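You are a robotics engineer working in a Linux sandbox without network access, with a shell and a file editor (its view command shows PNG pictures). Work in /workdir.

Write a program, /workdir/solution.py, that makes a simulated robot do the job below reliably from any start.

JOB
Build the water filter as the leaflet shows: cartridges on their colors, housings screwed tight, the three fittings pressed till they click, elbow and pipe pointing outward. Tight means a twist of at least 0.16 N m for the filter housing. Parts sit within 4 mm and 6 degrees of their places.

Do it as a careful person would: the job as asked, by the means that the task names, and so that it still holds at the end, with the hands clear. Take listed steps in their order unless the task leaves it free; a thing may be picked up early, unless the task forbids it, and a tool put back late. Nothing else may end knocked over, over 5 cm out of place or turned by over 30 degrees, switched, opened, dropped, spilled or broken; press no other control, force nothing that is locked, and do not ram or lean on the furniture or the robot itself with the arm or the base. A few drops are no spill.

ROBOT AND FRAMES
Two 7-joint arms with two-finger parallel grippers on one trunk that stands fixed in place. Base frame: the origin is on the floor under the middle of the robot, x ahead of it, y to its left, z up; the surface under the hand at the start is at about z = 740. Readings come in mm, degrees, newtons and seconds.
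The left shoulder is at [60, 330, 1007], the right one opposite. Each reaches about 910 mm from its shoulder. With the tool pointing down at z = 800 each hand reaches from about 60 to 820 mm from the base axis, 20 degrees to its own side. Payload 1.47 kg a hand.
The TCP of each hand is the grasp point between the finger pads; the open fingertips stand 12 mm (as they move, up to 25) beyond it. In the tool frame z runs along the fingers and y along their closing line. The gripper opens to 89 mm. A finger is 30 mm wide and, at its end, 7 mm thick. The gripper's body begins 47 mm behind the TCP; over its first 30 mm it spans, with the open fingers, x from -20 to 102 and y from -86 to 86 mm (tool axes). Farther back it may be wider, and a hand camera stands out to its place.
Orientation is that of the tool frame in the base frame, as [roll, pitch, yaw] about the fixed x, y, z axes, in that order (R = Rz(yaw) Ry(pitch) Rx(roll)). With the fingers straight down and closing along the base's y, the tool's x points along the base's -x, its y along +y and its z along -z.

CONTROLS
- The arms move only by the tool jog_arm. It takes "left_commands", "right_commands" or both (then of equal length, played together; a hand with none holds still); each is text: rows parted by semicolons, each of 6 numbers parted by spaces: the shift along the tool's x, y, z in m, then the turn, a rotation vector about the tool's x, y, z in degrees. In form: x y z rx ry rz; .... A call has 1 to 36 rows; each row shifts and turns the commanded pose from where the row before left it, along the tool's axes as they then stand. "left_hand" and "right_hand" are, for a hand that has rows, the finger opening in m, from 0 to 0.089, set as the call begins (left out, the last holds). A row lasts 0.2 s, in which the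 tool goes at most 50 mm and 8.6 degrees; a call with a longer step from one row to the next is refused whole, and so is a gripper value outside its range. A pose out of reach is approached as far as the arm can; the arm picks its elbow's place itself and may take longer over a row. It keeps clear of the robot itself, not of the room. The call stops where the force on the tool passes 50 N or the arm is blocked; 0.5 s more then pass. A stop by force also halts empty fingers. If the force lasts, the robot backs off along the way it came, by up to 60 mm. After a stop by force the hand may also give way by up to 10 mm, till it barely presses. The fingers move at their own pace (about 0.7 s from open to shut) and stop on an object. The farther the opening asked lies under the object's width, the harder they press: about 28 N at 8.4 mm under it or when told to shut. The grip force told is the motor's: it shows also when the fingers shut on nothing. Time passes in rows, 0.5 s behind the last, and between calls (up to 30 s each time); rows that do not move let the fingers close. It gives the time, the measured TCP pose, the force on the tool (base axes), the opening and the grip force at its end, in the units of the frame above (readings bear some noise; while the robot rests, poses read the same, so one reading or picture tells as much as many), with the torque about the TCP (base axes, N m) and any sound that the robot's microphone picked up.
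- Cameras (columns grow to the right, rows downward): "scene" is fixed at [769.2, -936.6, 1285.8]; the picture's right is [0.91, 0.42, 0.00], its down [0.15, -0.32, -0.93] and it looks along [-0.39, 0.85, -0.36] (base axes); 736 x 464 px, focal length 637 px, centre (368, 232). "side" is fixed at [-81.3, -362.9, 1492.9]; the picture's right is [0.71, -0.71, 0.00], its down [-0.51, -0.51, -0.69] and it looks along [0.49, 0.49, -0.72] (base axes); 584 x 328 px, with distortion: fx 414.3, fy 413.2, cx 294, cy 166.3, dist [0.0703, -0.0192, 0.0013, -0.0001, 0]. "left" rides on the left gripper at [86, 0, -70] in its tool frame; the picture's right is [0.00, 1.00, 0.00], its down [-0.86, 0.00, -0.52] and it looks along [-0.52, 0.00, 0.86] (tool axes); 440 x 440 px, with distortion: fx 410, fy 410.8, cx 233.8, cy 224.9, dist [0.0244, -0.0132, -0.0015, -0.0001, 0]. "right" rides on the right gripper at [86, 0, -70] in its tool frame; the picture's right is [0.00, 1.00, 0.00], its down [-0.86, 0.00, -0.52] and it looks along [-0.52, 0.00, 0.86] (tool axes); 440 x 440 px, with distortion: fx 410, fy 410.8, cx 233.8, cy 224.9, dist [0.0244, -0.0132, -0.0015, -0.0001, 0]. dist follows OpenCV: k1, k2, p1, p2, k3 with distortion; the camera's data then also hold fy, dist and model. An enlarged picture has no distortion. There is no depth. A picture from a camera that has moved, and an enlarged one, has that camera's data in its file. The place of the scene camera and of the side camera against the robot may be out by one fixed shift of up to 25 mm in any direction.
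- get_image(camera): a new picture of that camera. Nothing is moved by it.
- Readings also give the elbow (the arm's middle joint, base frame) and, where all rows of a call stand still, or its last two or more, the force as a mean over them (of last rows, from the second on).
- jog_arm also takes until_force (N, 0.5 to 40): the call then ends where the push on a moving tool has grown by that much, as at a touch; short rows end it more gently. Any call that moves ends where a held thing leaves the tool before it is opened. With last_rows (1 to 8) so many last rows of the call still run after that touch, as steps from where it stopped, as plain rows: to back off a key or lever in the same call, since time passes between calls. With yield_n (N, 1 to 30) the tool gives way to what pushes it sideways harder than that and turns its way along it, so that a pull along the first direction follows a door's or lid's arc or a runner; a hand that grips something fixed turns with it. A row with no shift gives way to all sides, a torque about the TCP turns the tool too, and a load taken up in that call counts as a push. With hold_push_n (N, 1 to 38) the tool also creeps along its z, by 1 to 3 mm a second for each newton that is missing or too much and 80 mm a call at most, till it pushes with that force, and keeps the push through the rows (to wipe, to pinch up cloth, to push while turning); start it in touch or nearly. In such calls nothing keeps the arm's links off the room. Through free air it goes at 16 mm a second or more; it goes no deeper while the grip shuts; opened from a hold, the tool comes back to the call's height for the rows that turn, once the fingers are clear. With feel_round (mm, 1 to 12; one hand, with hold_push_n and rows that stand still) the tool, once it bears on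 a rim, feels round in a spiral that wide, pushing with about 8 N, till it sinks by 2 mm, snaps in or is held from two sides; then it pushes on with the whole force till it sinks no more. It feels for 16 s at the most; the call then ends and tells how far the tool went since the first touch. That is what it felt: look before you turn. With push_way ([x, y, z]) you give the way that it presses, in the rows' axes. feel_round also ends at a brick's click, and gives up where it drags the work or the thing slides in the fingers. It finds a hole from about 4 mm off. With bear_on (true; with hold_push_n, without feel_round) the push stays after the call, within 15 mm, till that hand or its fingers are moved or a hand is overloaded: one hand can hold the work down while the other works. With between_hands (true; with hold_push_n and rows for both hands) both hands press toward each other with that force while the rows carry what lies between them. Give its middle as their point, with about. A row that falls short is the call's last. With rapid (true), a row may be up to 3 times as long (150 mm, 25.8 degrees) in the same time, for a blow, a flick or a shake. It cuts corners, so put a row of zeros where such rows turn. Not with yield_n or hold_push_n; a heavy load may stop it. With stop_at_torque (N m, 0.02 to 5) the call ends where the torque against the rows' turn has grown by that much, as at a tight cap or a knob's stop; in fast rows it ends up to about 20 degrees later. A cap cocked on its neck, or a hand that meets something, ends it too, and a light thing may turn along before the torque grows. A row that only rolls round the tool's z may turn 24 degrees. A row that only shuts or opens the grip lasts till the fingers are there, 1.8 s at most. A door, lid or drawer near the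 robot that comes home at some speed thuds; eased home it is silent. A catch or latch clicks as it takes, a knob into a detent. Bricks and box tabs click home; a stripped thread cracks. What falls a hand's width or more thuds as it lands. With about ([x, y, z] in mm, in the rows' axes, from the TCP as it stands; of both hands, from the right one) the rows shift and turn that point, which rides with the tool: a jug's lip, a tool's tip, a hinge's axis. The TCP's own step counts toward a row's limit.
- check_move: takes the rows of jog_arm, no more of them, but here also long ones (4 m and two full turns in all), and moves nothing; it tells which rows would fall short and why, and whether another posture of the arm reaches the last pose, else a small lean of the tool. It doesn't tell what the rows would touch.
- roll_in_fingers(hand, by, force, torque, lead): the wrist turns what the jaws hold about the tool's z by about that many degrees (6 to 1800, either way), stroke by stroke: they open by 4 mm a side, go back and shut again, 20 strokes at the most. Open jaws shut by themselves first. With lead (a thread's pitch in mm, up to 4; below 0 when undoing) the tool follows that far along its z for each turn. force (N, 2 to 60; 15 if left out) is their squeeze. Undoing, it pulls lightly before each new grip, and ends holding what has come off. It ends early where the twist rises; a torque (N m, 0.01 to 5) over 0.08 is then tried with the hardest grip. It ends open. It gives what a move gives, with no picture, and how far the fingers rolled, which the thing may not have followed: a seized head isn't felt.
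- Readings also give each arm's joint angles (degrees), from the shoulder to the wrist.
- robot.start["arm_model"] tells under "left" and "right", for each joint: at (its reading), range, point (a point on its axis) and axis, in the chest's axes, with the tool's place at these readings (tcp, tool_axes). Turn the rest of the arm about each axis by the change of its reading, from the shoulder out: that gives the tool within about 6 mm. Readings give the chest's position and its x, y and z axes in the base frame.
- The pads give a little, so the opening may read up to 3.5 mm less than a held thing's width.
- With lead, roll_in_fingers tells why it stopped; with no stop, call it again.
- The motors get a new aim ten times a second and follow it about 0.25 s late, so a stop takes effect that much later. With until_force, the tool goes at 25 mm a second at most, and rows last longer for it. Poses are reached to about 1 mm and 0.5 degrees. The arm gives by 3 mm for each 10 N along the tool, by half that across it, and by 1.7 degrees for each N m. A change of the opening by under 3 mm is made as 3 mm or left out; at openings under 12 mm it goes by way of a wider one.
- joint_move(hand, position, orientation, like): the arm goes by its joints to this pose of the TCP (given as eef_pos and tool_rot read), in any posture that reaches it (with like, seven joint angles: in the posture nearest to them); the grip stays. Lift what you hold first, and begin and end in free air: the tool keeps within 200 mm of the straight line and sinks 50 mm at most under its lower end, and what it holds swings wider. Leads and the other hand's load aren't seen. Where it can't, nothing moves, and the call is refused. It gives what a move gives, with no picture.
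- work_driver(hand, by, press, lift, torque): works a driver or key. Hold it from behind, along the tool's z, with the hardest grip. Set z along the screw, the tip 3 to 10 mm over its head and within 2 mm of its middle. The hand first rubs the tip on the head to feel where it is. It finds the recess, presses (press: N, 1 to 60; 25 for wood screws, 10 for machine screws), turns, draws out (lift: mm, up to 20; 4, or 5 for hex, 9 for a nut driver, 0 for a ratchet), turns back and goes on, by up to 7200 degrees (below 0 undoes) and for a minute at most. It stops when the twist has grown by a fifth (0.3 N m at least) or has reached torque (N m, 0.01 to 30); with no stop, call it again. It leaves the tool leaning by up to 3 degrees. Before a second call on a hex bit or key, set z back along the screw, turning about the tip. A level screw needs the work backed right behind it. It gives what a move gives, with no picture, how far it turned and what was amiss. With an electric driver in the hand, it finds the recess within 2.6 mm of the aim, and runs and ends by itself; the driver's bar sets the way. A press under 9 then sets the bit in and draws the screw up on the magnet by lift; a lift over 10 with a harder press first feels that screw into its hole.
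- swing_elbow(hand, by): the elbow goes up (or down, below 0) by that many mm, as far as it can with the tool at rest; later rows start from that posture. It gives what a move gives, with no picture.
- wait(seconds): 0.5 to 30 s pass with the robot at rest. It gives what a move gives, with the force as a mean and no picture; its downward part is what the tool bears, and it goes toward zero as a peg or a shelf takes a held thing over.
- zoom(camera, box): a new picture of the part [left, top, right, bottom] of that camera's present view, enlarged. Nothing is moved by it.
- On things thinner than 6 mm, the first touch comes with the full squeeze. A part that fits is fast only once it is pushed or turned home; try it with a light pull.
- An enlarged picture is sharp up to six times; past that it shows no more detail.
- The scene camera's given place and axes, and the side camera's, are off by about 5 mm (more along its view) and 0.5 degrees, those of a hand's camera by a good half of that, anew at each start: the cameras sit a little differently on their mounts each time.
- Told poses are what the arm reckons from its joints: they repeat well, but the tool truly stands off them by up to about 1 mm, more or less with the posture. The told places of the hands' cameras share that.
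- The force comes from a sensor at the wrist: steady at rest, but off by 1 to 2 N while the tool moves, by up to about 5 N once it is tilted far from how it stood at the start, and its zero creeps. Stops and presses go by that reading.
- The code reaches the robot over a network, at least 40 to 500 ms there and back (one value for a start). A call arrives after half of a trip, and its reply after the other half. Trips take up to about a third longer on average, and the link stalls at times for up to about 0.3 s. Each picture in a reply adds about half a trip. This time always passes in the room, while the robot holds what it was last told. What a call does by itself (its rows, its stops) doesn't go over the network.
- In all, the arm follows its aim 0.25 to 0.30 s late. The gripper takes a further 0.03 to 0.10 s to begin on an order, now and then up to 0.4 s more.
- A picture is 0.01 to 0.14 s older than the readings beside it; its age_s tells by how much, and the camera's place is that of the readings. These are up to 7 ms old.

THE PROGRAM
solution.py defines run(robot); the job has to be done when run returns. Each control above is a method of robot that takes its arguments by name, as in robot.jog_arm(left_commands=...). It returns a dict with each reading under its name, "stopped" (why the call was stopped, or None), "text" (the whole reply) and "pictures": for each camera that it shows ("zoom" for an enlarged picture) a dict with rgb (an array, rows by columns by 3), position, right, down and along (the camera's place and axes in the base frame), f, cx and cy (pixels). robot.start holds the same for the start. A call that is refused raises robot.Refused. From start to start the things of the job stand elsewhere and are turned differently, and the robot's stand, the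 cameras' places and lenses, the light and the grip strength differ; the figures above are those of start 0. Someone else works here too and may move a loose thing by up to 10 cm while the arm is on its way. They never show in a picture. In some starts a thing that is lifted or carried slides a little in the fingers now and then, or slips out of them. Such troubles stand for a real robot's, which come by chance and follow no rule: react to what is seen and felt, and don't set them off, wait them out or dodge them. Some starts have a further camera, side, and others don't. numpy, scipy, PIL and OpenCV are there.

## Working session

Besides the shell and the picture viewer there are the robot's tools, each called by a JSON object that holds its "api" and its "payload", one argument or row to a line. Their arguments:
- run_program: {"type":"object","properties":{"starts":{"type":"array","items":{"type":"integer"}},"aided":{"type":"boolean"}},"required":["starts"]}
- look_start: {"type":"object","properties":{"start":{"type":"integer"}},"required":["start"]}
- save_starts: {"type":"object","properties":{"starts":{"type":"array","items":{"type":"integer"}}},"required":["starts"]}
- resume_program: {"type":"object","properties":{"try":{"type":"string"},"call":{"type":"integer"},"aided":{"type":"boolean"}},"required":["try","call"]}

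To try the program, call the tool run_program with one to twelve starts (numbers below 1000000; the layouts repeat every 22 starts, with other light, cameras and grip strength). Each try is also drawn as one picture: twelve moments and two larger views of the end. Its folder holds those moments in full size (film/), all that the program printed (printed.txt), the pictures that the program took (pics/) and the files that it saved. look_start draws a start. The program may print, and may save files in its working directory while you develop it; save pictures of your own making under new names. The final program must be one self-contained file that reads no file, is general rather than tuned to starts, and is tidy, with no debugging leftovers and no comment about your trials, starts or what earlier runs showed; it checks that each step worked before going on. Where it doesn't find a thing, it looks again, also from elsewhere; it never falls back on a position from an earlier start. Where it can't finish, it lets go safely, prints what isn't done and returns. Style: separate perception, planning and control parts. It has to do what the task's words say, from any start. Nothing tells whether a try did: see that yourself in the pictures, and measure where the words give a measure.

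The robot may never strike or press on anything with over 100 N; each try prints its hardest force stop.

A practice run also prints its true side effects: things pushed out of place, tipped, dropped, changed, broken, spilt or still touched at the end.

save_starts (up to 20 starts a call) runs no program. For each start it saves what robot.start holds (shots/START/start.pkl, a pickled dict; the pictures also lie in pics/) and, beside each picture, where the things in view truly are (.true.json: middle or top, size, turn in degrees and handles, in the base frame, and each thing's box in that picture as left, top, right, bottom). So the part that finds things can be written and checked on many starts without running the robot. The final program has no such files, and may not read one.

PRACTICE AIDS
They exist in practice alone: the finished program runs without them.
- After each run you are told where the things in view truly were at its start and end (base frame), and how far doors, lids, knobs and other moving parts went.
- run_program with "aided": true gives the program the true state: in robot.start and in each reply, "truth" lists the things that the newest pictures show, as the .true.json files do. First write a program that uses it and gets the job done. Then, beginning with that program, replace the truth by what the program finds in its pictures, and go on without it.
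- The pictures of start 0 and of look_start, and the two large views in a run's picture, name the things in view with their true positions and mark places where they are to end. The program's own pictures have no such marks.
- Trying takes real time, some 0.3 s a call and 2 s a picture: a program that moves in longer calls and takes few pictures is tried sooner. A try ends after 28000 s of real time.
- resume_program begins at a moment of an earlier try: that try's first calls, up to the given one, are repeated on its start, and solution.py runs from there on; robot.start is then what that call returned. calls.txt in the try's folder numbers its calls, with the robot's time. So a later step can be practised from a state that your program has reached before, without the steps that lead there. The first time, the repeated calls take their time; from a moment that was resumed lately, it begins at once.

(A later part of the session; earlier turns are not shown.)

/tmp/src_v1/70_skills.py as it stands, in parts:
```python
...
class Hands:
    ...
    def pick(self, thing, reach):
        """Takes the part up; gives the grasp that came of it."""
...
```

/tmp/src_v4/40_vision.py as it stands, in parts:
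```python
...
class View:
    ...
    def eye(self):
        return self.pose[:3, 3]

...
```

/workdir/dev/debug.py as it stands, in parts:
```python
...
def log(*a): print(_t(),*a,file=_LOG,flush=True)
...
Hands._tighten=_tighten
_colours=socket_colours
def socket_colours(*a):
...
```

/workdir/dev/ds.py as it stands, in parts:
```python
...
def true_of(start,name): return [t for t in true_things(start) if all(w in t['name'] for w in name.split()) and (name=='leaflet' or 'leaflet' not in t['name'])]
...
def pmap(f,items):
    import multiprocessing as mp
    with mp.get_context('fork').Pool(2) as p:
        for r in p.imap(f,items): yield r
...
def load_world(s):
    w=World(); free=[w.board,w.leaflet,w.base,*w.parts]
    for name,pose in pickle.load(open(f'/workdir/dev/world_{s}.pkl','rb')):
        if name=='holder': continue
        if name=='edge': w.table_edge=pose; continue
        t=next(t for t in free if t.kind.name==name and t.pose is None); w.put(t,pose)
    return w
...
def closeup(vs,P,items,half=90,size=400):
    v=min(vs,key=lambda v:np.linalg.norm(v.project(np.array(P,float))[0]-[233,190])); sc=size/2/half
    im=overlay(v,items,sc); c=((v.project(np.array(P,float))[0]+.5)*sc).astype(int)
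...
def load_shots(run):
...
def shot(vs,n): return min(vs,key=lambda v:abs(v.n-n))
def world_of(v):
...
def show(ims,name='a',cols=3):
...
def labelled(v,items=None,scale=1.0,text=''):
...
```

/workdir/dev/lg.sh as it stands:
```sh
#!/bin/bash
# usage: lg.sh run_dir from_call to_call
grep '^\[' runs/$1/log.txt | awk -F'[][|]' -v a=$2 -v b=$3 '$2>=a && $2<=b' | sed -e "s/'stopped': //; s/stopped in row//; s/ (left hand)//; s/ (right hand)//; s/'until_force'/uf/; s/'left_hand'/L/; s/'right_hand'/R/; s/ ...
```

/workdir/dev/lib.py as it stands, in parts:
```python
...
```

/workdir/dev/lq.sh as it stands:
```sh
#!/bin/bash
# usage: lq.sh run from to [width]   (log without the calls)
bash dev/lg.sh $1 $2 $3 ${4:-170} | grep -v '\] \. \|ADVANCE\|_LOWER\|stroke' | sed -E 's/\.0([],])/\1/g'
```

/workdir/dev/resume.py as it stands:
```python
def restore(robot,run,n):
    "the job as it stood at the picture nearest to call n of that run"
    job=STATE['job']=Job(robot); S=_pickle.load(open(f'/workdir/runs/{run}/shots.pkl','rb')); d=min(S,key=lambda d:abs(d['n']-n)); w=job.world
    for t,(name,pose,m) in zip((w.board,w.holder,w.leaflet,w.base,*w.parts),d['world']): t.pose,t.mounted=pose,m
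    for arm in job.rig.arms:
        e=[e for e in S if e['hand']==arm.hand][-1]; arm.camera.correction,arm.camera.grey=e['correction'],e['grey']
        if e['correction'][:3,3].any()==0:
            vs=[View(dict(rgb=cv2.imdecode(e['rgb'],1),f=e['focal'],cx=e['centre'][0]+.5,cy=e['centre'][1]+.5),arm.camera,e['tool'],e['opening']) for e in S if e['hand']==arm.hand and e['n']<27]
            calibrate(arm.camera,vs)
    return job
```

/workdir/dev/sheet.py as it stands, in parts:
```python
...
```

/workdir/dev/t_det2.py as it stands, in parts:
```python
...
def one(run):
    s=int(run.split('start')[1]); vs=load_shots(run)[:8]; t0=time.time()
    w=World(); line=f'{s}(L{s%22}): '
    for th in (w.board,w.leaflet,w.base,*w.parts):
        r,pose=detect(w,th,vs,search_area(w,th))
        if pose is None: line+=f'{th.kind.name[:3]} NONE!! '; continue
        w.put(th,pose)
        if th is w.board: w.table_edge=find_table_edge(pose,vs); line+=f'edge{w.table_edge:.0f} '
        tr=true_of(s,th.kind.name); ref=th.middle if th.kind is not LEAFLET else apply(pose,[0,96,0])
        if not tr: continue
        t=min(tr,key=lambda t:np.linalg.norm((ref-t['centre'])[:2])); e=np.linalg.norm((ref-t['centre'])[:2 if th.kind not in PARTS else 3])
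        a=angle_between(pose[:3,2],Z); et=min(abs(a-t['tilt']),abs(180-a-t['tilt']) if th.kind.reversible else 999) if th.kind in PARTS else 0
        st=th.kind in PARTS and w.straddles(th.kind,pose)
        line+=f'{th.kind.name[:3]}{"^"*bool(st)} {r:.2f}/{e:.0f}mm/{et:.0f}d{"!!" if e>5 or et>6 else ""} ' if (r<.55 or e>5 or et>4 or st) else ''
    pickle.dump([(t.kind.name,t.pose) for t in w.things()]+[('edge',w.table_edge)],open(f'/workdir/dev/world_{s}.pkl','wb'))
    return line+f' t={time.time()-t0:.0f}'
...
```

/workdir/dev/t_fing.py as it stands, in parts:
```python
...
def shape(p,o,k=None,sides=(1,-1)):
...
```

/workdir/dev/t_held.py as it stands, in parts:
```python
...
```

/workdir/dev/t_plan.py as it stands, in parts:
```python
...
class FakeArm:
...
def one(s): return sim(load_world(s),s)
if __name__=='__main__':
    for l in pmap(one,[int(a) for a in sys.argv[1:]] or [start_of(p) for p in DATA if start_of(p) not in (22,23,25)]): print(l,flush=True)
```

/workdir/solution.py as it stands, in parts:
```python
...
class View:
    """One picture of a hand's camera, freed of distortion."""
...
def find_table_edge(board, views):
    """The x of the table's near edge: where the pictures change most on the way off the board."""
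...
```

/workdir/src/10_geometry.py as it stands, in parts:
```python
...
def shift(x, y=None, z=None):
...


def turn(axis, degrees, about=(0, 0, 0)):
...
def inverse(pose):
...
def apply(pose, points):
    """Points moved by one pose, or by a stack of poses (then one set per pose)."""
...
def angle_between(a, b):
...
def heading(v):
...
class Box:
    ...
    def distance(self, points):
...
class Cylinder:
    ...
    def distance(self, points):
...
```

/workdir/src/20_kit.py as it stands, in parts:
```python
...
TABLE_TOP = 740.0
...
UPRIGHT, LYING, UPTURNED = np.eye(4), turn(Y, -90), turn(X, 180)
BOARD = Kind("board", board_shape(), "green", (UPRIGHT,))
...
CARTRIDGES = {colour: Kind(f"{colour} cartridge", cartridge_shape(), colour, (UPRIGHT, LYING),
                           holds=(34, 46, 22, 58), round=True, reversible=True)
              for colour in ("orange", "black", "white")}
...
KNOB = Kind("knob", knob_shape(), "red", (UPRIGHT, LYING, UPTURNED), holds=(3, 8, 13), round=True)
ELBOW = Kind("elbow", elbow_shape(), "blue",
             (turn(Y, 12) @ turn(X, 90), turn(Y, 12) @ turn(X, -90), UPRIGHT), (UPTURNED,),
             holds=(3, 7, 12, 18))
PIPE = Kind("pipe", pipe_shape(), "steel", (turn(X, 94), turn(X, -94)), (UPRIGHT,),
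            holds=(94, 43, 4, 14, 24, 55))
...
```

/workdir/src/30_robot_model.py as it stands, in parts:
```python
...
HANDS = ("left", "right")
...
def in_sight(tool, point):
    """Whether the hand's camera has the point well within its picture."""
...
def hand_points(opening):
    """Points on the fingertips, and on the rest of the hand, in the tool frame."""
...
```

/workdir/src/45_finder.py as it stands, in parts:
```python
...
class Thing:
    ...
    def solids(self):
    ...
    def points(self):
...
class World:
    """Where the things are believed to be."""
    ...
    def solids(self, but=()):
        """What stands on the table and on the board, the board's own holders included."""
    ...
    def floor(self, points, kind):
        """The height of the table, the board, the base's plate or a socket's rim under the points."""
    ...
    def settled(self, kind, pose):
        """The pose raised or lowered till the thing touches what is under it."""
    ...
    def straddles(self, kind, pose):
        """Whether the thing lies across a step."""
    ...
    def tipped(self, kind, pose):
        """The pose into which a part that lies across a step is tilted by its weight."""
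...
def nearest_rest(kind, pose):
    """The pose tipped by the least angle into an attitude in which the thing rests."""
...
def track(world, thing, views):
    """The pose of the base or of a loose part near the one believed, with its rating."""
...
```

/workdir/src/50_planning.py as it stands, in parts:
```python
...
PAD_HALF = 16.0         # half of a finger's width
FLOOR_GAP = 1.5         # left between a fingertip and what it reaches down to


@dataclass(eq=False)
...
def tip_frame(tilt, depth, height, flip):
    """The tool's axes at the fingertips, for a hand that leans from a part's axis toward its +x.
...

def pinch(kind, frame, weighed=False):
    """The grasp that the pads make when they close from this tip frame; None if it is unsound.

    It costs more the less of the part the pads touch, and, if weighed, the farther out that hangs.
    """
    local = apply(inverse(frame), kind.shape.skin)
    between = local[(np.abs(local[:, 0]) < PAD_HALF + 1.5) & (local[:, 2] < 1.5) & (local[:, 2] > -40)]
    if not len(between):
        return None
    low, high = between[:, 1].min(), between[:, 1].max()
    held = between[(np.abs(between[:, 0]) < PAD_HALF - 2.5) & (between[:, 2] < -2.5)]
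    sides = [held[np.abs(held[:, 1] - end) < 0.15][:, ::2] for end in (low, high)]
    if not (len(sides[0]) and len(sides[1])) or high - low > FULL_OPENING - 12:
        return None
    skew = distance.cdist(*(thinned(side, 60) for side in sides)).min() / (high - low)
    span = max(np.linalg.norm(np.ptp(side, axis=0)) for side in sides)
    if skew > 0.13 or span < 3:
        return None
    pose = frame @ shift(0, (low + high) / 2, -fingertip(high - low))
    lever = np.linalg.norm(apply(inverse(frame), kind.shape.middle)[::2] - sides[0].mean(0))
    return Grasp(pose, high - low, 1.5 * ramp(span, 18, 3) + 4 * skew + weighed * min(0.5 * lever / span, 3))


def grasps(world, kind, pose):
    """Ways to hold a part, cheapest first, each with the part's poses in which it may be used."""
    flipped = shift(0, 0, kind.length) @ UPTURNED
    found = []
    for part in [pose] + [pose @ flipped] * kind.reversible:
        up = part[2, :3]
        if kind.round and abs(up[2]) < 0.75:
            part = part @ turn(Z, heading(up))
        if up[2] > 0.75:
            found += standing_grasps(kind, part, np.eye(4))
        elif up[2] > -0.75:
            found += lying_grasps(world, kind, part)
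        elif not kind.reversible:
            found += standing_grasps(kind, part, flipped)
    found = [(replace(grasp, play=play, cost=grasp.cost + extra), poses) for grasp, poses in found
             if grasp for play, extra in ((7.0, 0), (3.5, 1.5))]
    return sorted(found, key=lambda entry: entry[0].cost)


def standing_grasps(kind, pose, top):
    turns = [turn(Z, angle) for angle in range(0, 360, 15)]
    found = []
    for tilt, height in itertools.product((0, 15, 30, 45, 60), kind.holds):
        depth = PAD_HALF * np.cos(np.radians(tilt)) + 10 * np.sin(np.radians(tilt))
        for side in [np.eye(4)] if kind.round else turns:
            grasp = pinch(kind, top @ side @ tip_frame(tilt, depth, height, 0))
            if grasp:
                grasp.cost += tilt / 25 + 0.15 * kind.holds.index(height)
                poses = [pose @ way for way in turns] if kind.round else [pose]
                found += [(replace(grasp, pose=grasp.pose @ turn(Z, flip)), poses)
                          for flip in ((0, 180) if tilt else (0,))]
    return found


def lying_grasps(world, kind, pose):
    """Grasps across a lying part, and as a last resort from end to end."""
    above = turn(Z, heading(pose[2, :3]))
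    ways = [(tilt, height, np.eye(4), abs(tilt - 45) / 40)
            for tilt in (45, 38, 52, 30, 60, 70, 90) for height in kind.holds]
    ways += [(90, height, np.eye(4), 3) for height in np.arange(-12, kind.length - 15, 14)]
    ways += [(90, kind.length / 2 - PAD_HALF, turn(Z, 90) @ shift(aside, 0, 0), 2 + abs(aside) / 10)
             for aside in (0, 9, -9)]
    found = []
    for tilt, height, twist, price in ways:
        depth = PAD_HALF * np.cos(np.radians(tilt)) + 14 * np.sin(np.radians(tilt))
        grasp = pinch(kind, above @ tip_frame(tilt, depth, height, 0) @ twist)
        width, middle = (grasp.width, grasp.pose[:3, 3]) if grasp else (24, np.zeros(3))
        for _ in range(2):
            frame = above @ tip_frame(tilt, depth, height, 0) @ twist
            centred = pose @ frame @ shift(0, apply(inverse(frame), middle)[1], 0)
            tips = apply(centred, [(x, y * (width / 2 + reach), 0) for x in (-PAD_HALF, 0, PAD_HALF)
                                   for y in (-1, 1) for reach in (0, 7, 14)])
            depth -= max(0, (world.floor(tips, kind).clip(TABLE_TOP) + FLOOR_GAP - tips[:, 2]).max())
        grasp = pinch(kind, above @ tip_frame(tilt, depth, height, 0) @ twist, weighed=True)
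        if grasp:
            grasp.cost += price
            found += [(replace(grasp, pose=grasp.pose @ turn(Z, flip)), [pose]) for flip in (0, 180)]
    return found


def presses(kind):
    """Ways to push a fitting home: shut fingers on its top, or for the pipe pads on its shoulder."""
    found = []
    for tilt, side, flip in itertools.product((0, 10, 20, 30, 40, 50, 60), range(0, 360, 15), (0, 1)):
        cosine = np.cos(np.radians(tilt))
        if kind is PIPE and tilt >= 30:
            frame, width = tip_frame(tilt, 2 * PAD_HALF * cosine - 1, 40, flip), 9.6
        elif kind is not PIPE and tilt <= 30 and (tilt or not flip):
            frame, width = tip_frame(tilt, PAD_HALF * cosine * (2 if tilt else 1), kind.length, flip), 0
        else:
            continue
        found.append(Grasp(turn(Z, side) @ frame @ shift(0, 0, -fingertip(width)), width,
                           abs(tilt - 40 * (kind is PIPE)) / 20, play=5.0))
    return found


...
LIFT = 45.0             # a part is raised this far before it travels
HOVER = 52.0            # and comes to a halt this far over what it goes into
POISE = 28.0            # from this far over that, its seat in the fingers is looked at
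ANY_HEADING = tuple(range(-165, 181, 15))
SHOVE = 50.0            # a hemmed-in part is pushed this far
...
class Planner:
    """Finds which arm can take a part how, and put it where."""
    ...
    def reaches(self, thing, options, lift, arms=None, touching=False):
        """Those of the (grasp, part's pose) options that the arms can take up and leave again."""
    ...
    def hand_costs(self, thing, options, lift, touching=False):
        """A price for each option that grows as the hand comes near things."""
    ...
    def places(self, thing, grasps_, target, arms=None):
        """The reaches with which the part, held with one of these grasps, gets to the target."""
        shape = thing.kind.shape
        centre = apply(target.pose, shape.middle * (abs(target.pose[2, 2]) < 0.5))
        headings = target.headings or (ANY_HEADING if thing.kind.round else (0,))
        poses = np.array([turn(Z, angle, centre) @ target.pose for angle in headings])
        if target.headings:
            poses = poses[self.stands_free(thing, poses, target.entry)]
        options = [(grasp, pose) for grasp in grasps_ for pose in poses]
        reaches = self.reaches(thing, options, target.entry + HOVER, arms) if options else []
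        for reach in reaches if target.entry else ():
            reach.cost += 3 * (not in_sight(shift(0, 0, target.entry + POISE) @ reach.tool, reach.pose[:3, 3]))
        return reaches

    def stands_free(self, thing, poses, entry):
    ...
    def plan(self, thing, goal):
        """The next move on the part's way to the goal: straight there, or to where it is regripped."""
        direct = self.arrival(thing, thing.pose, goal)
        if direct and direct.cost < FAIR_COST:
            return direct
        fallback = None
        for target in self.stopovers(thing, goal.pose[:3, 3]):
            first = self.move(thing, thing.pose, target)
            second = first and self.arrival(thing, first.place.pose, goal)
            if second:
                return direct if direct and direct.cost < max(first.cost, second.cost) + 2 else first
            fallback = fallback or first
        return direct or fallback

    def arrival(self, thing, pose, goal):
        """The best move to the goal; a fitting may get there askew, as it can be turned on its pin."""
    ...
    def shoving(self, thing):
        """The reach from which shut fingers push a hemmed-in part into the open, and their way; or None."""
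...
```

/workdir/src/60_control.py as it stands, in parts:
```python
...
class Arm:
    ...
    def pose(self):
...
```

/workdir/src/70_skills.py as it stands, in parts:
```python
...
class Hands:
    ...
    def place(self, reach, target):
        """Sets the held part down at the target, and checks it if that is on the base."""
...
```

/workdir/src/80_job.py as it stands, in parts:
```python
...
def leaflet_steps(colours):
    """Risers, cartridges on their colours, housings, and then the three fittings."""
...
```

```bash
cd /workdir; cat > /tmp/t6.py <<'E'
exec(open('/workdir/dev/t_held.py').read().split('def one')[0])
A=load_shots('016_start68'); w=load_world(68); th=w.parts[-1]; t=true_of(68,'pipe')[0]; print(t)
def d(p): return f"{apply(p,PIPE.shape.middle)-t['centre']} {angle_between(p[:3,2],Z):.1f} roll{np.degrees(np.arcsin(p[2,0])):.1f}"
flat=w.settled(PIPE,nearest_rest(PIPE,th.pose)); print(d(th.pose),d(flat),d(w.tipped(PIPE,flat)))
e=World(); e.board.pose=None; print('plain',d(e.tipped(PIPE,flat)))
ims=[]
for n in (33,36,508,511):
    v=shot(A,n); ww=world_of(v); ww.parts[-1].pose=th.pose; r,p=track(ww,ww.parts[-1],[v]); print(n,r,d(p))
    im=labelled(v,[(PIPE.shape,p)],1.0); ims.append(im)
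show(ims,cols=4)
E
python3 /tmp/t6.py
```

```text
{'name': 'outlet pipe', 'centre': [639.0, -255.0, 757.0], 'size': [73.0, 22.0, 131.0], 'yaw': -77.0, 'tilt': 90, 'foot_top_z': [746.0, 768.0], 'box': [364, 122, 387, 163]}
[ 0.4  1.4 -0.9] 85.6 roll-4.6 [0.4 1.4 3.9] 94.0 roll-0.0 [ 0.4  1.4 -0.6] 84.7 roll-4.8
plain [ 0.4  1.4 -7.6] 94.0 roll-0.0
33 0.5622424713932688 [-0.5  0.4 -0.7] 85.1 roll-5.0
36 0.4625589422356983 [ 0.5  1.6 -0.5] 85.7 roll-4.2
508 0.40817819806841127 [-0.9  1.  -0.5] 85.7 roll-5.2
511 0.5023093598811584 [-0.   1.9 -0.5] 85.9 roll-5.6
```

View /workdir/view/a.png

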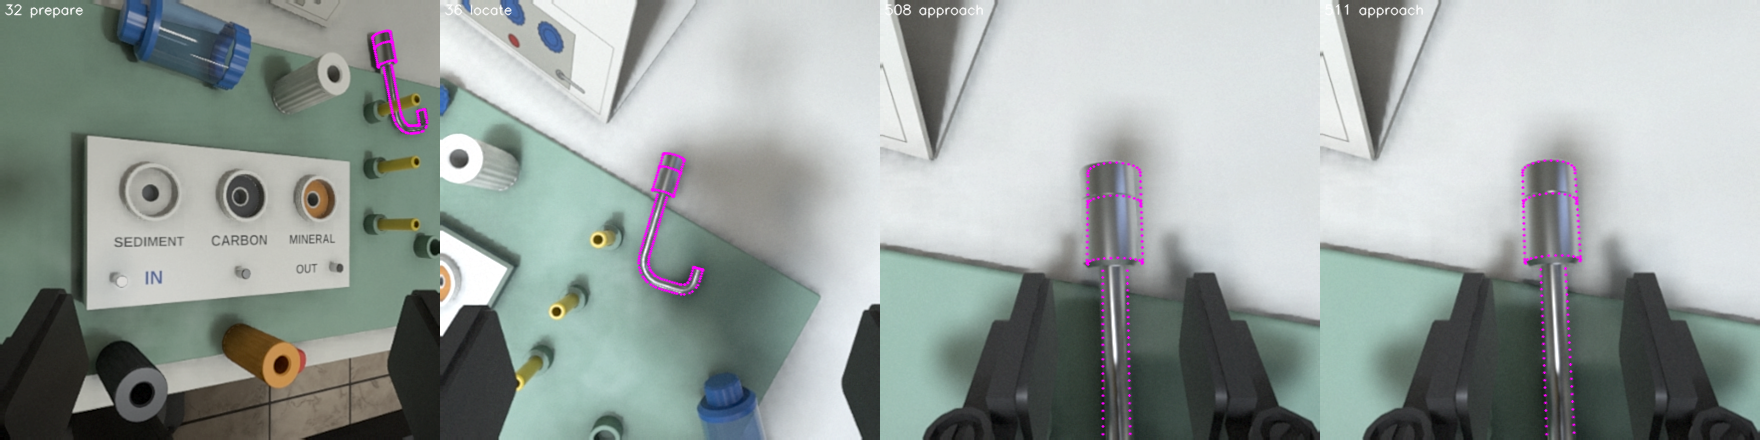

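```bash
cd /workdir; cat > /tmp/t7.py <<'E'
exec(open('/workdir/dev/ds.py').read())
for s in (3,4,5,6,66,67,68,73,74,75,76,77,78,79,80,81):
    w=load_world(s); th=w.parts[-1]; t=true_of(s,'pipe')[0]
    if not w.straddles(PIPE,th.pose): continue
    p=shift((t['centre']-th.middle)*[1,1,0])@th.pose; line=f"{s} true {t['tilt']} z{t['centre'][2]:.0f}:"
    for c in ((7.4,0,53),(9,0,57),(11,0,60),(13,0,64)):
        PIPE.shape.centroid=np.array(c,float); q=w.tipped(PIPE,p); line+=f"  {angle_between(q[:3,2],Z):.0f}/z{apply(q,PIPE.shape.middle)[2]:.0f}"
    print(line)
E
python3 /tmp/t7.py
```

```text
4 true 94 z761:  92/z761  92/z761  92/z761  92/z761
5 true 94 z761:  94/z761  94/z761  92/z761  92/z761
6 true 94 z761:  93/z761  93/z761  93/z761  93/z761
66 true 102 z760:  103/z761  103/z761  102/z761  102/z761
68 true 90 z757:  86/z757  87/z757  87/z757  89/z757
73 true 94 z761:  94/z761  94/z761  94/z761  94/z761
74 true 87 z755:  87/z756  87/z756  87/z756  87/z756
76 true 78 z753:  78/z753  78/z753  78/z753  78/z753
77 true 94 z761:  93/z761  93/z761  93/z761  93/z761
81 true 112 z757:  111/z758  112/z758  112/z758  112/z758
```

```bash
cd /workdir; python3 - <<'E'
s=open('/workdir/dev/debug.py').read()
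s=s.replace("_colours=socket_colours","_edge=find_table_edge\ndef find_table_edge(*a):\n    e=_edge(*a); log('edge',round(e)); return e\n_colours=socket_colours")
open('/workdir/dev/debug.py','w').write(s)
s=open('/workdir/dev/resume.py').read()
s=s.replace("    return job","    vs=[View(dict(rgb=cv2.imdecode(e['rgb'],1),f=e['focal'],cx=e['centre'][0]+.5,cy=e['centre'][1]+.5),job.rig.arms[e['hand']=='right'].camera,e['tool'],e['opening']) for e in S[:8]]\n    w.table_edge=find_table_edge(w.board.pose,vs)\n    return job")
open('/workdir/dev/resume.py','w').write(s)
E
python3 dev/t_plan.py 76 81 68 74 66 73 75 79; python3 dev/lib.py dev/debug.py; python3 -m pyflakes solution.py 2>/dev/null | head; cp -r src /tmp/src_v5
```

```text
76: risR0c1 risR0c0 risR0c1 whiL0c1 blaL0c0 oraL0c0 houL60c1 scr0/300(1s) houR60c6 scr0/300(1s) houR45c2 scr0/300(1s) knoR15c2 press20c0 elb~R70c4 turn15/-86 turn15/-19 press0c0 pip~L70c5 turn0/120 press40c0 t=22
81: risR15c2 risR0c0 risR0c0 whiR15c1 blaL0c1 oraL0c0 houL90c6 scr0/300(1s) houL60c3 scr0/300(1s) houR52c2 scr0/300(1s) kno>LL90c5 knoL70c4 press20c0 elb:NONE press0c0 pip~R70c7 turn0/90 press40c0 t=25
68: risR0c1 risR0c0 risR0c0 whiR0c0 blaR0c0 oraR0c0 houL52c2 scr0/300(1s) houL52c2 scr0/300(1s) houR60c2 scr0/270(1s) knoR15c2 press20c0 elb>LL90c6 elb~L38c4 turn15/87 turn15/48 press0c1 pip~R45c5 turn0/90 press40c0 t=29
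74: risL0c1 risL0c1 risL0c0 whiL0c0 blaL0c0 oraL52c2 houL90c7 scr0/300(1s) houL60c2 scr0/300(1s) houL90c6 scr0/300(1s) knoL15c2 press20c0 elb~L45c4 turn30/-105 press0c1 pip:NONE press40c0 t=18
66: risL0c1 risL0c1 risL0c1 whiL0c0 blaL0c0 oraL0c0 houL60c1 scr0/300(1s) houL52c2 scr0/300(1s) houL52c2 scr0/300(1s) knoL15c2 press20c0 elb~L52c4 turn15/-86 turn15/-19 press0c1 pip>LL90c6 pip~R60c5 turn0/75 press40c0 t=28
73: risR0c1 risR0c0 risR0c0 whiL0c1 blaL0c0 oraL0c0 houL60c3 scr0/300(1s) houL70c8(8s) scr0/300(1s) houL70c6 scr0/300(1s) kno:NONE press20c0 elb~L52c4 turn30/-105 press0c1 pip~R45c5 turn0/210 press40c0 t=70
75: risR0c1 risR0c0 risR0c0 whiR0c0 blaR0c0 oraL0c1 houL90c7 scr0/300(1s) houL45c3 scr0/300(1s) houR60c5 scr0/290(1s) knoR15c2 press20c0 elb~L38c4 turn30/-105 press0c1 pip~R45c4 turn0/210 press40c0 t=22
79: risR0c1 risR0c0 risR0c0 whiL52c4 blaL0c0 oraL0c0 houR52c2 scr0/300(1s) houL45c2 scr0/300(1s) houL60c1 scr0/300(1s) knoR15c2 press20c0 elb~L70c5 turn45/29 turn0/58 turn30/39 turn30/29 turn45/10 press0c1 pip~L70c4 turn0/195 press40c0 t=32
2673 lines
```

```bash
cd /workdir; cat > /tmp/t8.py <<'E'
exec(open('/workdir/dev/t_plan.py').read().split("def one")[0])
ims=[]
for s,run,kind in ((81,'018_start81',ELBOW),(74,'016_start74',PIPE)):
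    w=load_world(s); th=next(p for p in w.parts if p.kind is kind); A=load_shots(run)
    last=world_of(A[-1]); 
    for p,q in zip(w.parts,last.parts):
        if p is not th and p.kind not in (PIPE,): p.pose,p.mounted=q.pose,True
    print(s,th.middle,th.pose[2,:3].round(2).tolist(),true_of(s,kind.name)[0],'low',th.points[:,2].min(),'board y',apply(inverse(w.board.pose),th.middle))
    P=Planner(w,[FakeArm(h,st) for h in HANDS]); G=grasps(w,kind,th.pose); opts=[(g,p) for g,ps in G for p in ps]
    c=P.hand_costs(th,opts,LIFT); print(len(opts),'hand ok',np.isfinite(c).sum(),'reach',len(P.reaches(th,opts,LIFT)),'shove',P.shoving(th) is not None)
    for (g,p),x in zip(opts,c):
        if np.isfinite(x): print(f'  tilt{g.tilt:.0f} w{g.width:.0f} c{g.cost:.1f}+{x:.1f}',(p@g.pose)[:3,3],(p@g.pose)[:3,2].round(1))
    ims.append(closeup(A[:8],th.middle,[(kind.shape,th.pose),(BOARD.shape,w.board.pose)],70,500))
show(ims)
E
python3 /tmp/t8.py; bash dev/lq.sh 018_start81 505 530 200 | head -12;  bash dev/lq.sh 016_start74 531 585 200 | head -24
```

```text
81 [423.9 243.9 758.4] [-0.48, -0.88, 0.0] {'name': 'inlet elbow', 'centre': [422.0, 244.0, 757.0], 'size': [47.0, 24.0, 34.0], 'yaw': -56.0, 'tilt': 90, 'foot_top_z': [734.0, 781.0], 'box': [198, 164, 213, 177]} low 743.7922992771951 board y [-235.8 -160.7    6.4]
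12 hand ok 12 reach 24 shove True
  tilt90 w34 c2.2+1.8 [429.3 235.5 778. ] [-0. -0. -1.]
  tilt90 w34 c2.2+1.8 [429.3 235.5 778. ] [-0. -0. -1.]
  tilt90 w34 c3.1+1.8 [424.5 243.1 778. ] [-0. -0. -1.]
  tilt90 w34 c3.1+1.8 [424.5 243.1 778. ] [-0. -0. -1.]
  tilt90 w34 c3.3+1.8 [434.1 227.9 778. ] [-0. -0. -1.]
  tilt90 w34 c3.3+1.8 [434.1 227.9 778. ] [-0. -0. -1.]
  tilt90 w34 c3.7+1.8 [429.3 235.5 778. ] [-0. -0. -1.]
  tilt90 w34 c3.7+1.8 [429.3 235.5 778. ] [-0. -0. -1.]
  tilt90 w34 c4.6+1.8 [424.5 243.1 778. ] [-0. -0. -1.]
  tilt90 w34 c4.6+1.8 [424.5 243.1 778. ] [-0. -0. -1.]
  tilt90 w34 c4.8+1.8 [434.1 227.9 778. ] [-0. -0. -1.]
  tilt90 w34 c4.8+1.8 [434.1 227.9 778. ] [-0. -0. -1.]
74 [ 376.4 -115.6  755.3] [0.04, 1.0, 0.05] {'name': 'outlet pipe', 'centre': [379.0, -116.0, 755.0], 'size': [73.0, 22.0, 131.0], 'yaw': 12.0, 'tilt': 87, 'foot_top_z': [740.0, 770.0], 'box': [238, 234, 265, 277]} low 740.6231023779088 board y [ 275.1 -155.9    3.3]
0 hand ok 0 reach 0 shove False
[505|947] mounted knob 0.64 [610.6 93.3 796.9] d[-0.3 0.1 -0.1] r[-0.1 0.1 -6.6] head60.9 true[611, 93, 797] tilt0 yaw-65.0
[519|966] mounted knob 0.61 [610.2 93.2 796.8] d[-0.4 -0.1 -0.1] r[0.1 0.1 -8.2] head52.7 true[610, 93, 796] tilt0 yaw-65.0
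[519|966] CARRY elbow ~ cost 5.1
[519|966] APPROACH left tilt52 w24 h46 play7.0 c1.7 at[405.1 220.4 783. ] z[0.51, 0.32, -0.8] q[6 1 22 156 -86 32 -40]
[523|972] track elbow 0.69 [422.3 244.4 756.8] d[-2.4 1.5 -1.6] r[5.3 2.9 1.3] true[422, 244, 757] tilt90 yaw-57.0
[528|981] PLACE left tilt52 w24 h46 play7.0 c0.0 at[725.5 93.1 830.9] z[-0.06, -0.79, -0.62] q[2 59 6 61 51 69 -113]
[531|1018] mounted elbow 0.66 [486.2 275.2 801.7] d[-0.1 -0.2 -0.1] r[0.1 -0.2 0.7] head118.9 true[487, 275, 801] tilt0 yaw-63.0
[531|1018] CARRY pipe ~ cost 4.1
[531|1018] APPROACH left tilt70 w10 h67 play7.0 c1.9 at[353.3 -124.2 782.7] z[-0.08, 0.4, -0.91] q[60 45 0 81 -7 77 -15]
[535|1028] track pipe 0.48 [378.4 -114.8 758. ] d[2.1 1.3 -2.9] r[-3.5 -1.4 -0.8] true[379, -116, 755] tilt87 yaw12.0
[535|1028] SETBACK the pipe lies otherwise than planned for
[535|1028] CARRY pipe >L cost 4.2
[535|1028] APPROACH left tilt90 w22 h20 play7.0 c1.8 at[346. -75.5 778.5] z[-0, 0.01, -1] q[55 22 0 122 0 36 -24]
[539|1039] track pipe 0.67 [378.2 -115. 755.2] d[-0.2 -0.2 -2.8] r[-5.2 1.4 0.6] true[379, -116, 755] tilt87 yaw12.0
[544|1048] SETBACK the hand met something on its way to the pipe
[544|1048] REVIEW 
[571|1083] track base 0.71 [586.9 185. 774.5] d[0.2 -0.1 -0. ] r[-0. 0. -0.3] true[587, 185, 774] tilt0 yaw-62.0
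[571|1083] track pipe 0.70 [376.6 -115.5 755.1] d[-1.7 -0.5 -0.1] r[0. 0.6 -0.2] true[379, -116, 755] tilt87 yaw12.0
[571|1083] CARRY pipe ~ cost 10.8
[571|1083] APPROACH left tilt90 w65 h110 play7.0 c1.8 at[390.5 -157.1 774.5] z[0.02, -0.08, -1] q[55 34 0 104 2 38 -25]
[575|1093] track pipe 0.71 [378.4 -115.2 755. ] d[0.2 -0.1 -0.2] r[2.4 -3. -0.1] true[379, -116, 755] tilt87 yaw12.0
[580|1102] PLACE left tilt90 w65 h110 play7.0 c3.0 at[567. 62.2 895. ] z[0.51, 0.86, -0] q[55 54 -3 81 -72 104 137]
[580|1102] REFUSED joint_move was refused: it found no way there; nothing moved
[585|1109] held pipe 0.83 [578.4 73.3 898.5] in tool d[-0.1 0. -0.3] r[-1. 0.1 0.1] true[578, 74, 899] tilt0 yaw147.0
[585|1109] track base 0.68 [587.7 185.6 774.5] d[1.1 0.5 0. ] r[0. 0. -0.1] true[587, 185, 774] tilt0 yaw-62.0
```

View /workdir/view/a.png

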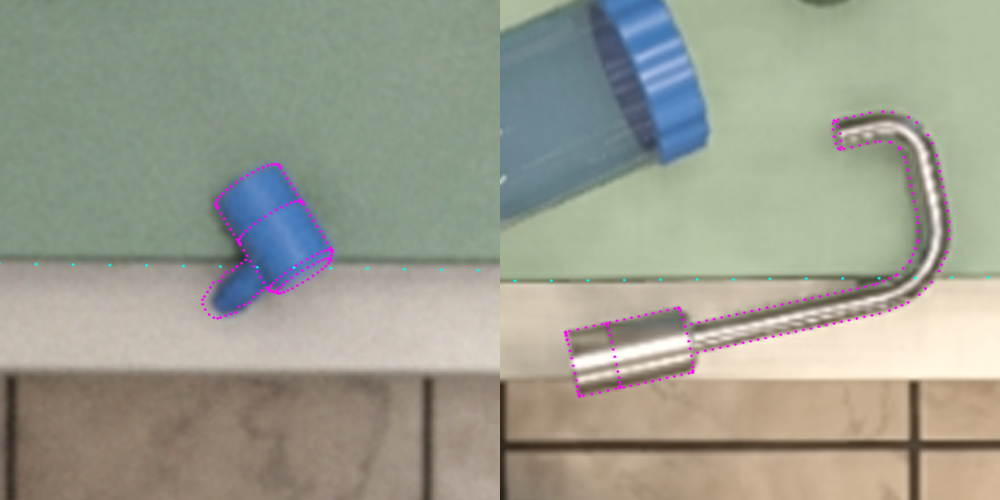

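```bash
cd /workdir; cat > /tmp/e6.py <<'E'
import sys; sys.path.insert(0,'/workdir/dev'); from ed import *
sub('50','''FLOOR_GAP = 1.5         # left between a fingertip and what it reaches down to
''','''FLOOR_GAP = 1.5         # left between a fingertip and what it reaches down to
PLAYS = {7.0: 0.0, 3.5: 1.5}        # how far each open finger may stand from the part, with the price
''')
cut('50','def pinch(kind','    low, high = between','''def between_pads(kind, frame):
    """The points of the part that the pads close on from this tip frame, in that frame."""
    local = apply(inverse(frame), kind.shape.skin)
    return local[(np.abs(local[:, 0]) < PAD_HALF + 1.5) & (local[:, 2] < 1.5) & (local[:, 2] > -40)]


def pinch(kind, frame, weighed=False):
    """The grasp that the pads make when they close from this tip frame; None if it is unsound.

    It costs more the less of the part the pads touch, and, if weighed, the farther out that hangs.
    """
    between = between_pads(kind, frame)
    if not len(between):
        return None
''')
cut('50','def grasps(world','def standing_grasps','''def grasps(world, kind, pose):
    """Ways to hold a part, cheapest first, each with the part's poses in which it may be used."""
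    flipped = shift(0, 0, kind.length) @ UPTURNED
    found = []
    for part, play in itertools.product([pose] + [pose @ flipped] * kind.reversible, PLAYS):
        up = part[2, :3]
        if up[2] > 0.75:
            ways = standing_grasps(kind, part, np.eye(4))
        elif up[2] > -0.75:
            ways = lying_grasps(world, kind, part @ turn(Z, heading(up) * kind.round), play)
        else:
            ways = [] if kind.reversible else standing_grasps(kind, part, flipped)
        found += [(replace(grasp, play=play, cost=grasp.cost + PLAYS[play]), poses) for grasp, poses in ways]
    return sorted(found, key=lambda entry: entry[0].cost)


''')
cut('50','def lying_grasps','def presses','''def lying_grasps(world, kind, pose, play):
    """Grasps across a lying part, and as a last resort from above in other directions."""
    above, middle = turn(Z, heading(pose[2, :3])), kind.length / 2 - PAD_HALF
    ways = [(tilt, height, np.eye(4), abs(tilt - 45) / 40)
            for tilt in (45, 38, 52, 30, 60, 70, 90) for height in kind.holds]
    ways += [(90, height, np.eye(4), 3) for height in np.arange(-12, kind.length - 15, 14)]
    ways += [(90, middle, turn(Z, 90) @ shift(aside * X), 2 + abs(aside) / 10) for aside in (0, 9, -9)]
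    if not kind.round and world.straddles(kind, pose):
        ways += [(90, middle, turn(Z, angle) @ shift(aside * X), 4) for angle in range(0, 180, 15)
                 for aside in np.linspace(-1, 1, 17) * (kind.length / 2 + 8)]
    found = []
    for tilt, height, twist, price in ways:
        depth = PAD_HALF * np.cos(np.radians(tilt)) + 14 * np.sin(np.radians(tilt))
        for _ in range(2):
            depth -= floor_lack(world, kind, pose, above @ tip_frame(tilt, depth, height, 0) @ twist, play)
        grasp = pinch(kind, above @ tip_frame(tilt, depth, height, 0) @ twist, weighed=True)
        if grasp:
            grasp.cost += price
            found += [(replace(grasp, pose=grasp.pose @ turn(Z, flip)), [pose]) for flip in (0, 180)]
    return found


def floor_lack(world, kind, pose, frame, play):
    """How far the fingertips, at this tip frame on the part, have to rise to clear what is under them."""
    across = between_pads(kind, frame)[:, 1]
    if not len(across):
        return 0.0
    tips = apply(pose @ frame, [(x, y, 0) for x in (-PAD_HALF, 0, PAD_HALF) for reach in (0, play, play + 9)
                                for y in (across.min() - reach, across.max() + reach)])
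    return max(0.0, (world.floor(tips, kind).clip(TABLE_TOP) + FLOOR_GAP - tips[:, 2]).max())


''')
sub('50','''        options = [(grasp, pose) for grasp in grasps_ for pose in poses]
        reaches = self.reaches(thing, options, target.entry + HOVER, arms) if options else []
        for reach in reaches if target.entry else ():
            reach.cost += 3 * (not in_sight(shift(0, 0, target.entry + POISE) @ reach.tool, reach.pose[:3, 3]))
        return reaches
''','''        floor, drops = apply(target.pose, shape.points)[:, 2].min(), {}
        for grasp in grasps_:
            lowest = apply(target.pose @ grasp.pose, hand_points(round(grasp.width))[0])[:, 2].min()
            drops[grasp] = 0.0 if target.entry else np.clip(floor + FLOOR_GAP - lowest, 0, MOST_DROP)
        options = [(grasp, shift(0, 0, drops[grasp]) @ pose) for grasp in grasps_ for pose in poses]
        reaches = self.reaches(thing, options, target.entry + HOVER, arms) if options else []
        for reach in reaches:
            blind = target.entry and not in_sight(shift(0, 0, target.entry + POISE) @ reach.tool, reach.pose[:3, 3])
            reach.cost += 3 * bool(blind) + drops[reach.grasp] / 3
        return reaches
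''')
sub('50','''ANY_HEADING = ''','''MOST_DROP = 9.0         # it is let go of this far over the board at most, if the fingers reach below it
ANY_HEADING = ''')
sub('50','''            second = first and self.arrival(thing, first.place.pose, goal)''','''            second = first and self.arrival(thing, self.world.settled(thing.kind, first.place.pose), goal)''')
E
python3 /tmp/e6.py; cat > dev/t_edge.py <<'E'
"parts dropped at random near the board's edges: is there a plan?"
exec(open('/workdir/dev/t_plan.py').read().split("def one")[0])
def one(k):
    rng=np.random.default_rng(k); s=[74,76,81,66,79,68][k%6]; w=load_world(s)
    kind=[PIPE,ELBOW,PIPE,KNOB,PIPE,ELBOW,CARTRIDGES['white']][k%7]; steps=leaflet_steps(('white','black','orange')); free=list(w.parts)
    for stp in steps:
        th=next(p for p in free if p.kind is stp.kind); free.remove(th); goal=replace(stp.target,pose=w.base.pose@stp.target.pose)
        if stp.kind is kind: break
        th.pose,th.mounted=goal.pose,True
    if k>=1000: pass
    else:
      for _ in range(300):
        side=rng.integers(4); loc=[(rng.uniform(-400,400),-165+rng.uniform(-15,25)),(rng.uniform(-400,400),-165+rng.uniform(-15,25)),(rng.uniform(-400,400),165+rng.uniform(-25,25)),(rng.choice([-420,420])+rng.uniform(-25,25),rng.uniform(-150,150))][side]
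        rest=kind.rests[rng.integers(len(kind.rests))]; p=turn(Z,rng.uniform(0,360))@rest; p=shift(apply(w.board.pose,(*loc,0))-apply(p,kind.shape.centroid))@p
        p=w.tipped(kind,w.settled(kind,p))
        if apply(p,kind.shape.centroid)[0]>w.table_edge+6 and min(s_.distance(apply(p,kind.shape.points)).min() for s_ in w.solids(but=(th,)))>3: break
      th.pose=p
    P=Planner(w,[FakeArm(h,st) for h in HANDS]); t0=time.time(); line=f'{k} w{s} {kind.name[:4]} at{th.middle} up{th.pose[2,:3].round(1).tolist()}: '
    for _ in range(3):
        m=P.plan(th,goal)
        if not m: line+='NONE shove '+str(P.shoving(th) is not None); break
        line+=f"{m.pick.arm.hand[0]}{m.pick.grasp.tilt:.0f}w{m.pick.grasp.width:.0f}c{m.cost:.0f}{'' if m.target.entry else '>'} "; th.pose=w.settled(kind,m.place.pose)
        if m.target.entry: break
    return line+f' t{time.time()-t0:.0f}'
if __name__=='__main__':
    for l in pmap(one,eval(sys.argv[1])): print(l,flush=True)
E
time python3 dev/t_plan.py 81 74 73 76; time python3 dev/t_edge.py 'range(28)'
```

```text
81: risR15c2 risR0c0 risR0c0 whiR15c1 blaL0c1 oraL0c0 houL90c6 scr0/300(1s) houL60c3 scr0/300(1s) houR52c2 scr0/300(1s) kno>LL90c5 knoL70c4 press20c0 elb>LL90c7(26s) elb~L70c4 turn15/29 turn0/58 turn45/68 turn15/10 press0c0 pip~R70c7 turn0/75 press40c0 t=61
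74: risL0c1 risL0c1 risL0c0 whiL0c0 blaL0c0 oraL52c2 houL90c7 scr0/300(1s) houL60c2 scr0/300(1s) houL90c6 scr0/300(1s) knoL15c2 press20c0 elb~L45c4 turn30/-105 press0c1 pip>LL90c11 pip~L52c4 turn0/165 press40c0 t=28
73: risR0c1 risR0c0 risR0c0 whiL0c1 blaL0c0 oraL0c0 houL60c3 scr0/300(1s) houL70c8(9s) scr0/300(1s) houL70c6 scr0/300(1s) kno>LR150c7(32s) knoR60c3 press20c0 elb~L45c5 turn30/-105 press0c1 pip~R45c5 turn0/210 press40c0 t=64
76: risR0c1 risR0c0 risR0c1 whiL0c1 blaL0c0 oraL0c0 houL60c1 scr0/300(1s) houR60c6 scr0/300(1s) houR45c2 scr0/300(1s) knoR15c2 press20c0 elb~R70c4 turn15/-86 turn15/-19 press0c0 pip~L70c5 turn0/120 press40c0 t=23
0 w74 pipe at[ 563.7 -281.7  753.6] up[-0.1, -1.0, 0.1]: r70w10c6  t2
1 w76 elbo at[ 312.3 -317.6  757.7] up[-0.5, 0.8, -0.2]: l90w34c11> r38w47c4  t14
2 w81 pipe at[498.9 454.6 757.3] up[0.1, 1.0, -0.2]: l90w10c8  t11
3 w66 knob at[504.6 566.4 752. ] up[0.0, 0.0, 1.0]: l45w28c4  t1
4 w79 pipe at[765.5  86.  754.5] up[-0.1, 1.0, 0.1]: l70w10c6  t2
5 w68 elbo at[641.7  92.7 761.7] up[-0.2, 1.0, 0.0]: r70w47c6  t4
6 w74 whit at[ 686.7 -215.2  772. ] up[1.0, -0.0, 0.0]: r52w40c3  t4
7 w76 pipe at[ 572.2 -370.2  754.9] up[0.0, 1.0, 0.1]: r60w22c7> r38w22c7  t64
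8 w81 elbo at[443.8 247.7 761.6] up[-0.2, -1.0, -0.0]: l38w47c5  t5
9 w66 pipe at[ 261.8 -101.5  757.5] up[-0.2, -1.0, -0.0]: l60w10c5  t2
10 w79 knob at[ 549.6 -428.3  754. ] up[1.0, 0.0, 0.0]: r90w24c5> r70w28c5  t4
11 w68 pipe at[313.1   7.3 744.4] up[-0.6, -0.8, -0.1]: l45w22c6  t3
12 w74 elbo at[710.8 377.9 756.7] up[-0.5, 0.9, 0.0]: l90w34c9> l70w47c6  t14
13 w76 whit at[ 476.8 -388.7  782.4] up[-0.1, -0.0, 1.0]: r0w40c1  t0
14 w81 pipe at[ 414.8 -143.   753.9] up[-0.1, -1.0, 0.2]: l70w10c5  t4
15 w66 elbo at[ 419.2 -290.2  761.7] up[-0.2, 1.0, 0.0]: l60w47c6  t7
16 w79 pipe at[782.5 399.8 757.5] up[0.0, 1.0, -0.2]: l90w22c13> l45w10c4  t11
17 w68 knob at[646.6  98.1 764. ] up[0.0, 0.0, 1.0]: l15w28c3  t1
18 w74 pipe at[525.7 596.1 756.1] up[-0.2, 1.0, -0.1]: l70w10c5  t4
19 w76 elbo at[ 665.5 -134.5  754.1] up[-0.3, -0.9, -0.4]: r90w24c10> r45w47c4  t11
20 w81 whit at[644.1 402.1 772. ] up[1.0, 0.0, 0.0]: l90w40c4> l52w40c3  t12
21 w66 pipe at[273.6 479.2 757. ] up[0.1, -1.0, -0.3]: l38w22c7  t7
22 w79 elbo at[441.3 407.2 761.8] up[-0.2, 1.0, -0.0]: l70w47c5  t1
23 w68 pipe at[ 293.8 -109.8  745.5] up[-0.5, -0.8, -0.2]: l70w22c6  t3
24 w74 knob at[373.6 154.4 766. ] up[1.0, 0.0, 0.0]: l70w28c4  t2
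25 w76 pipe at[663.9 272.7 755.5] up[-0.0, 1.0, 0.1]: l38w22c5  t4
26 w81 elbo at[594.6 440.8 754.5] up[-0.3, 0.9, -0.4]: NONE shove True t8
27 w66 whit at[257.5 279.8 768.9] up[1.0, -0.0, 0.3]: r60w40c2  t2
real	1m33.059s
user	2m52.988s
sys	0m1.971s

real	1m46.600s
user	3m26.958s
sys	0m2.159s
```

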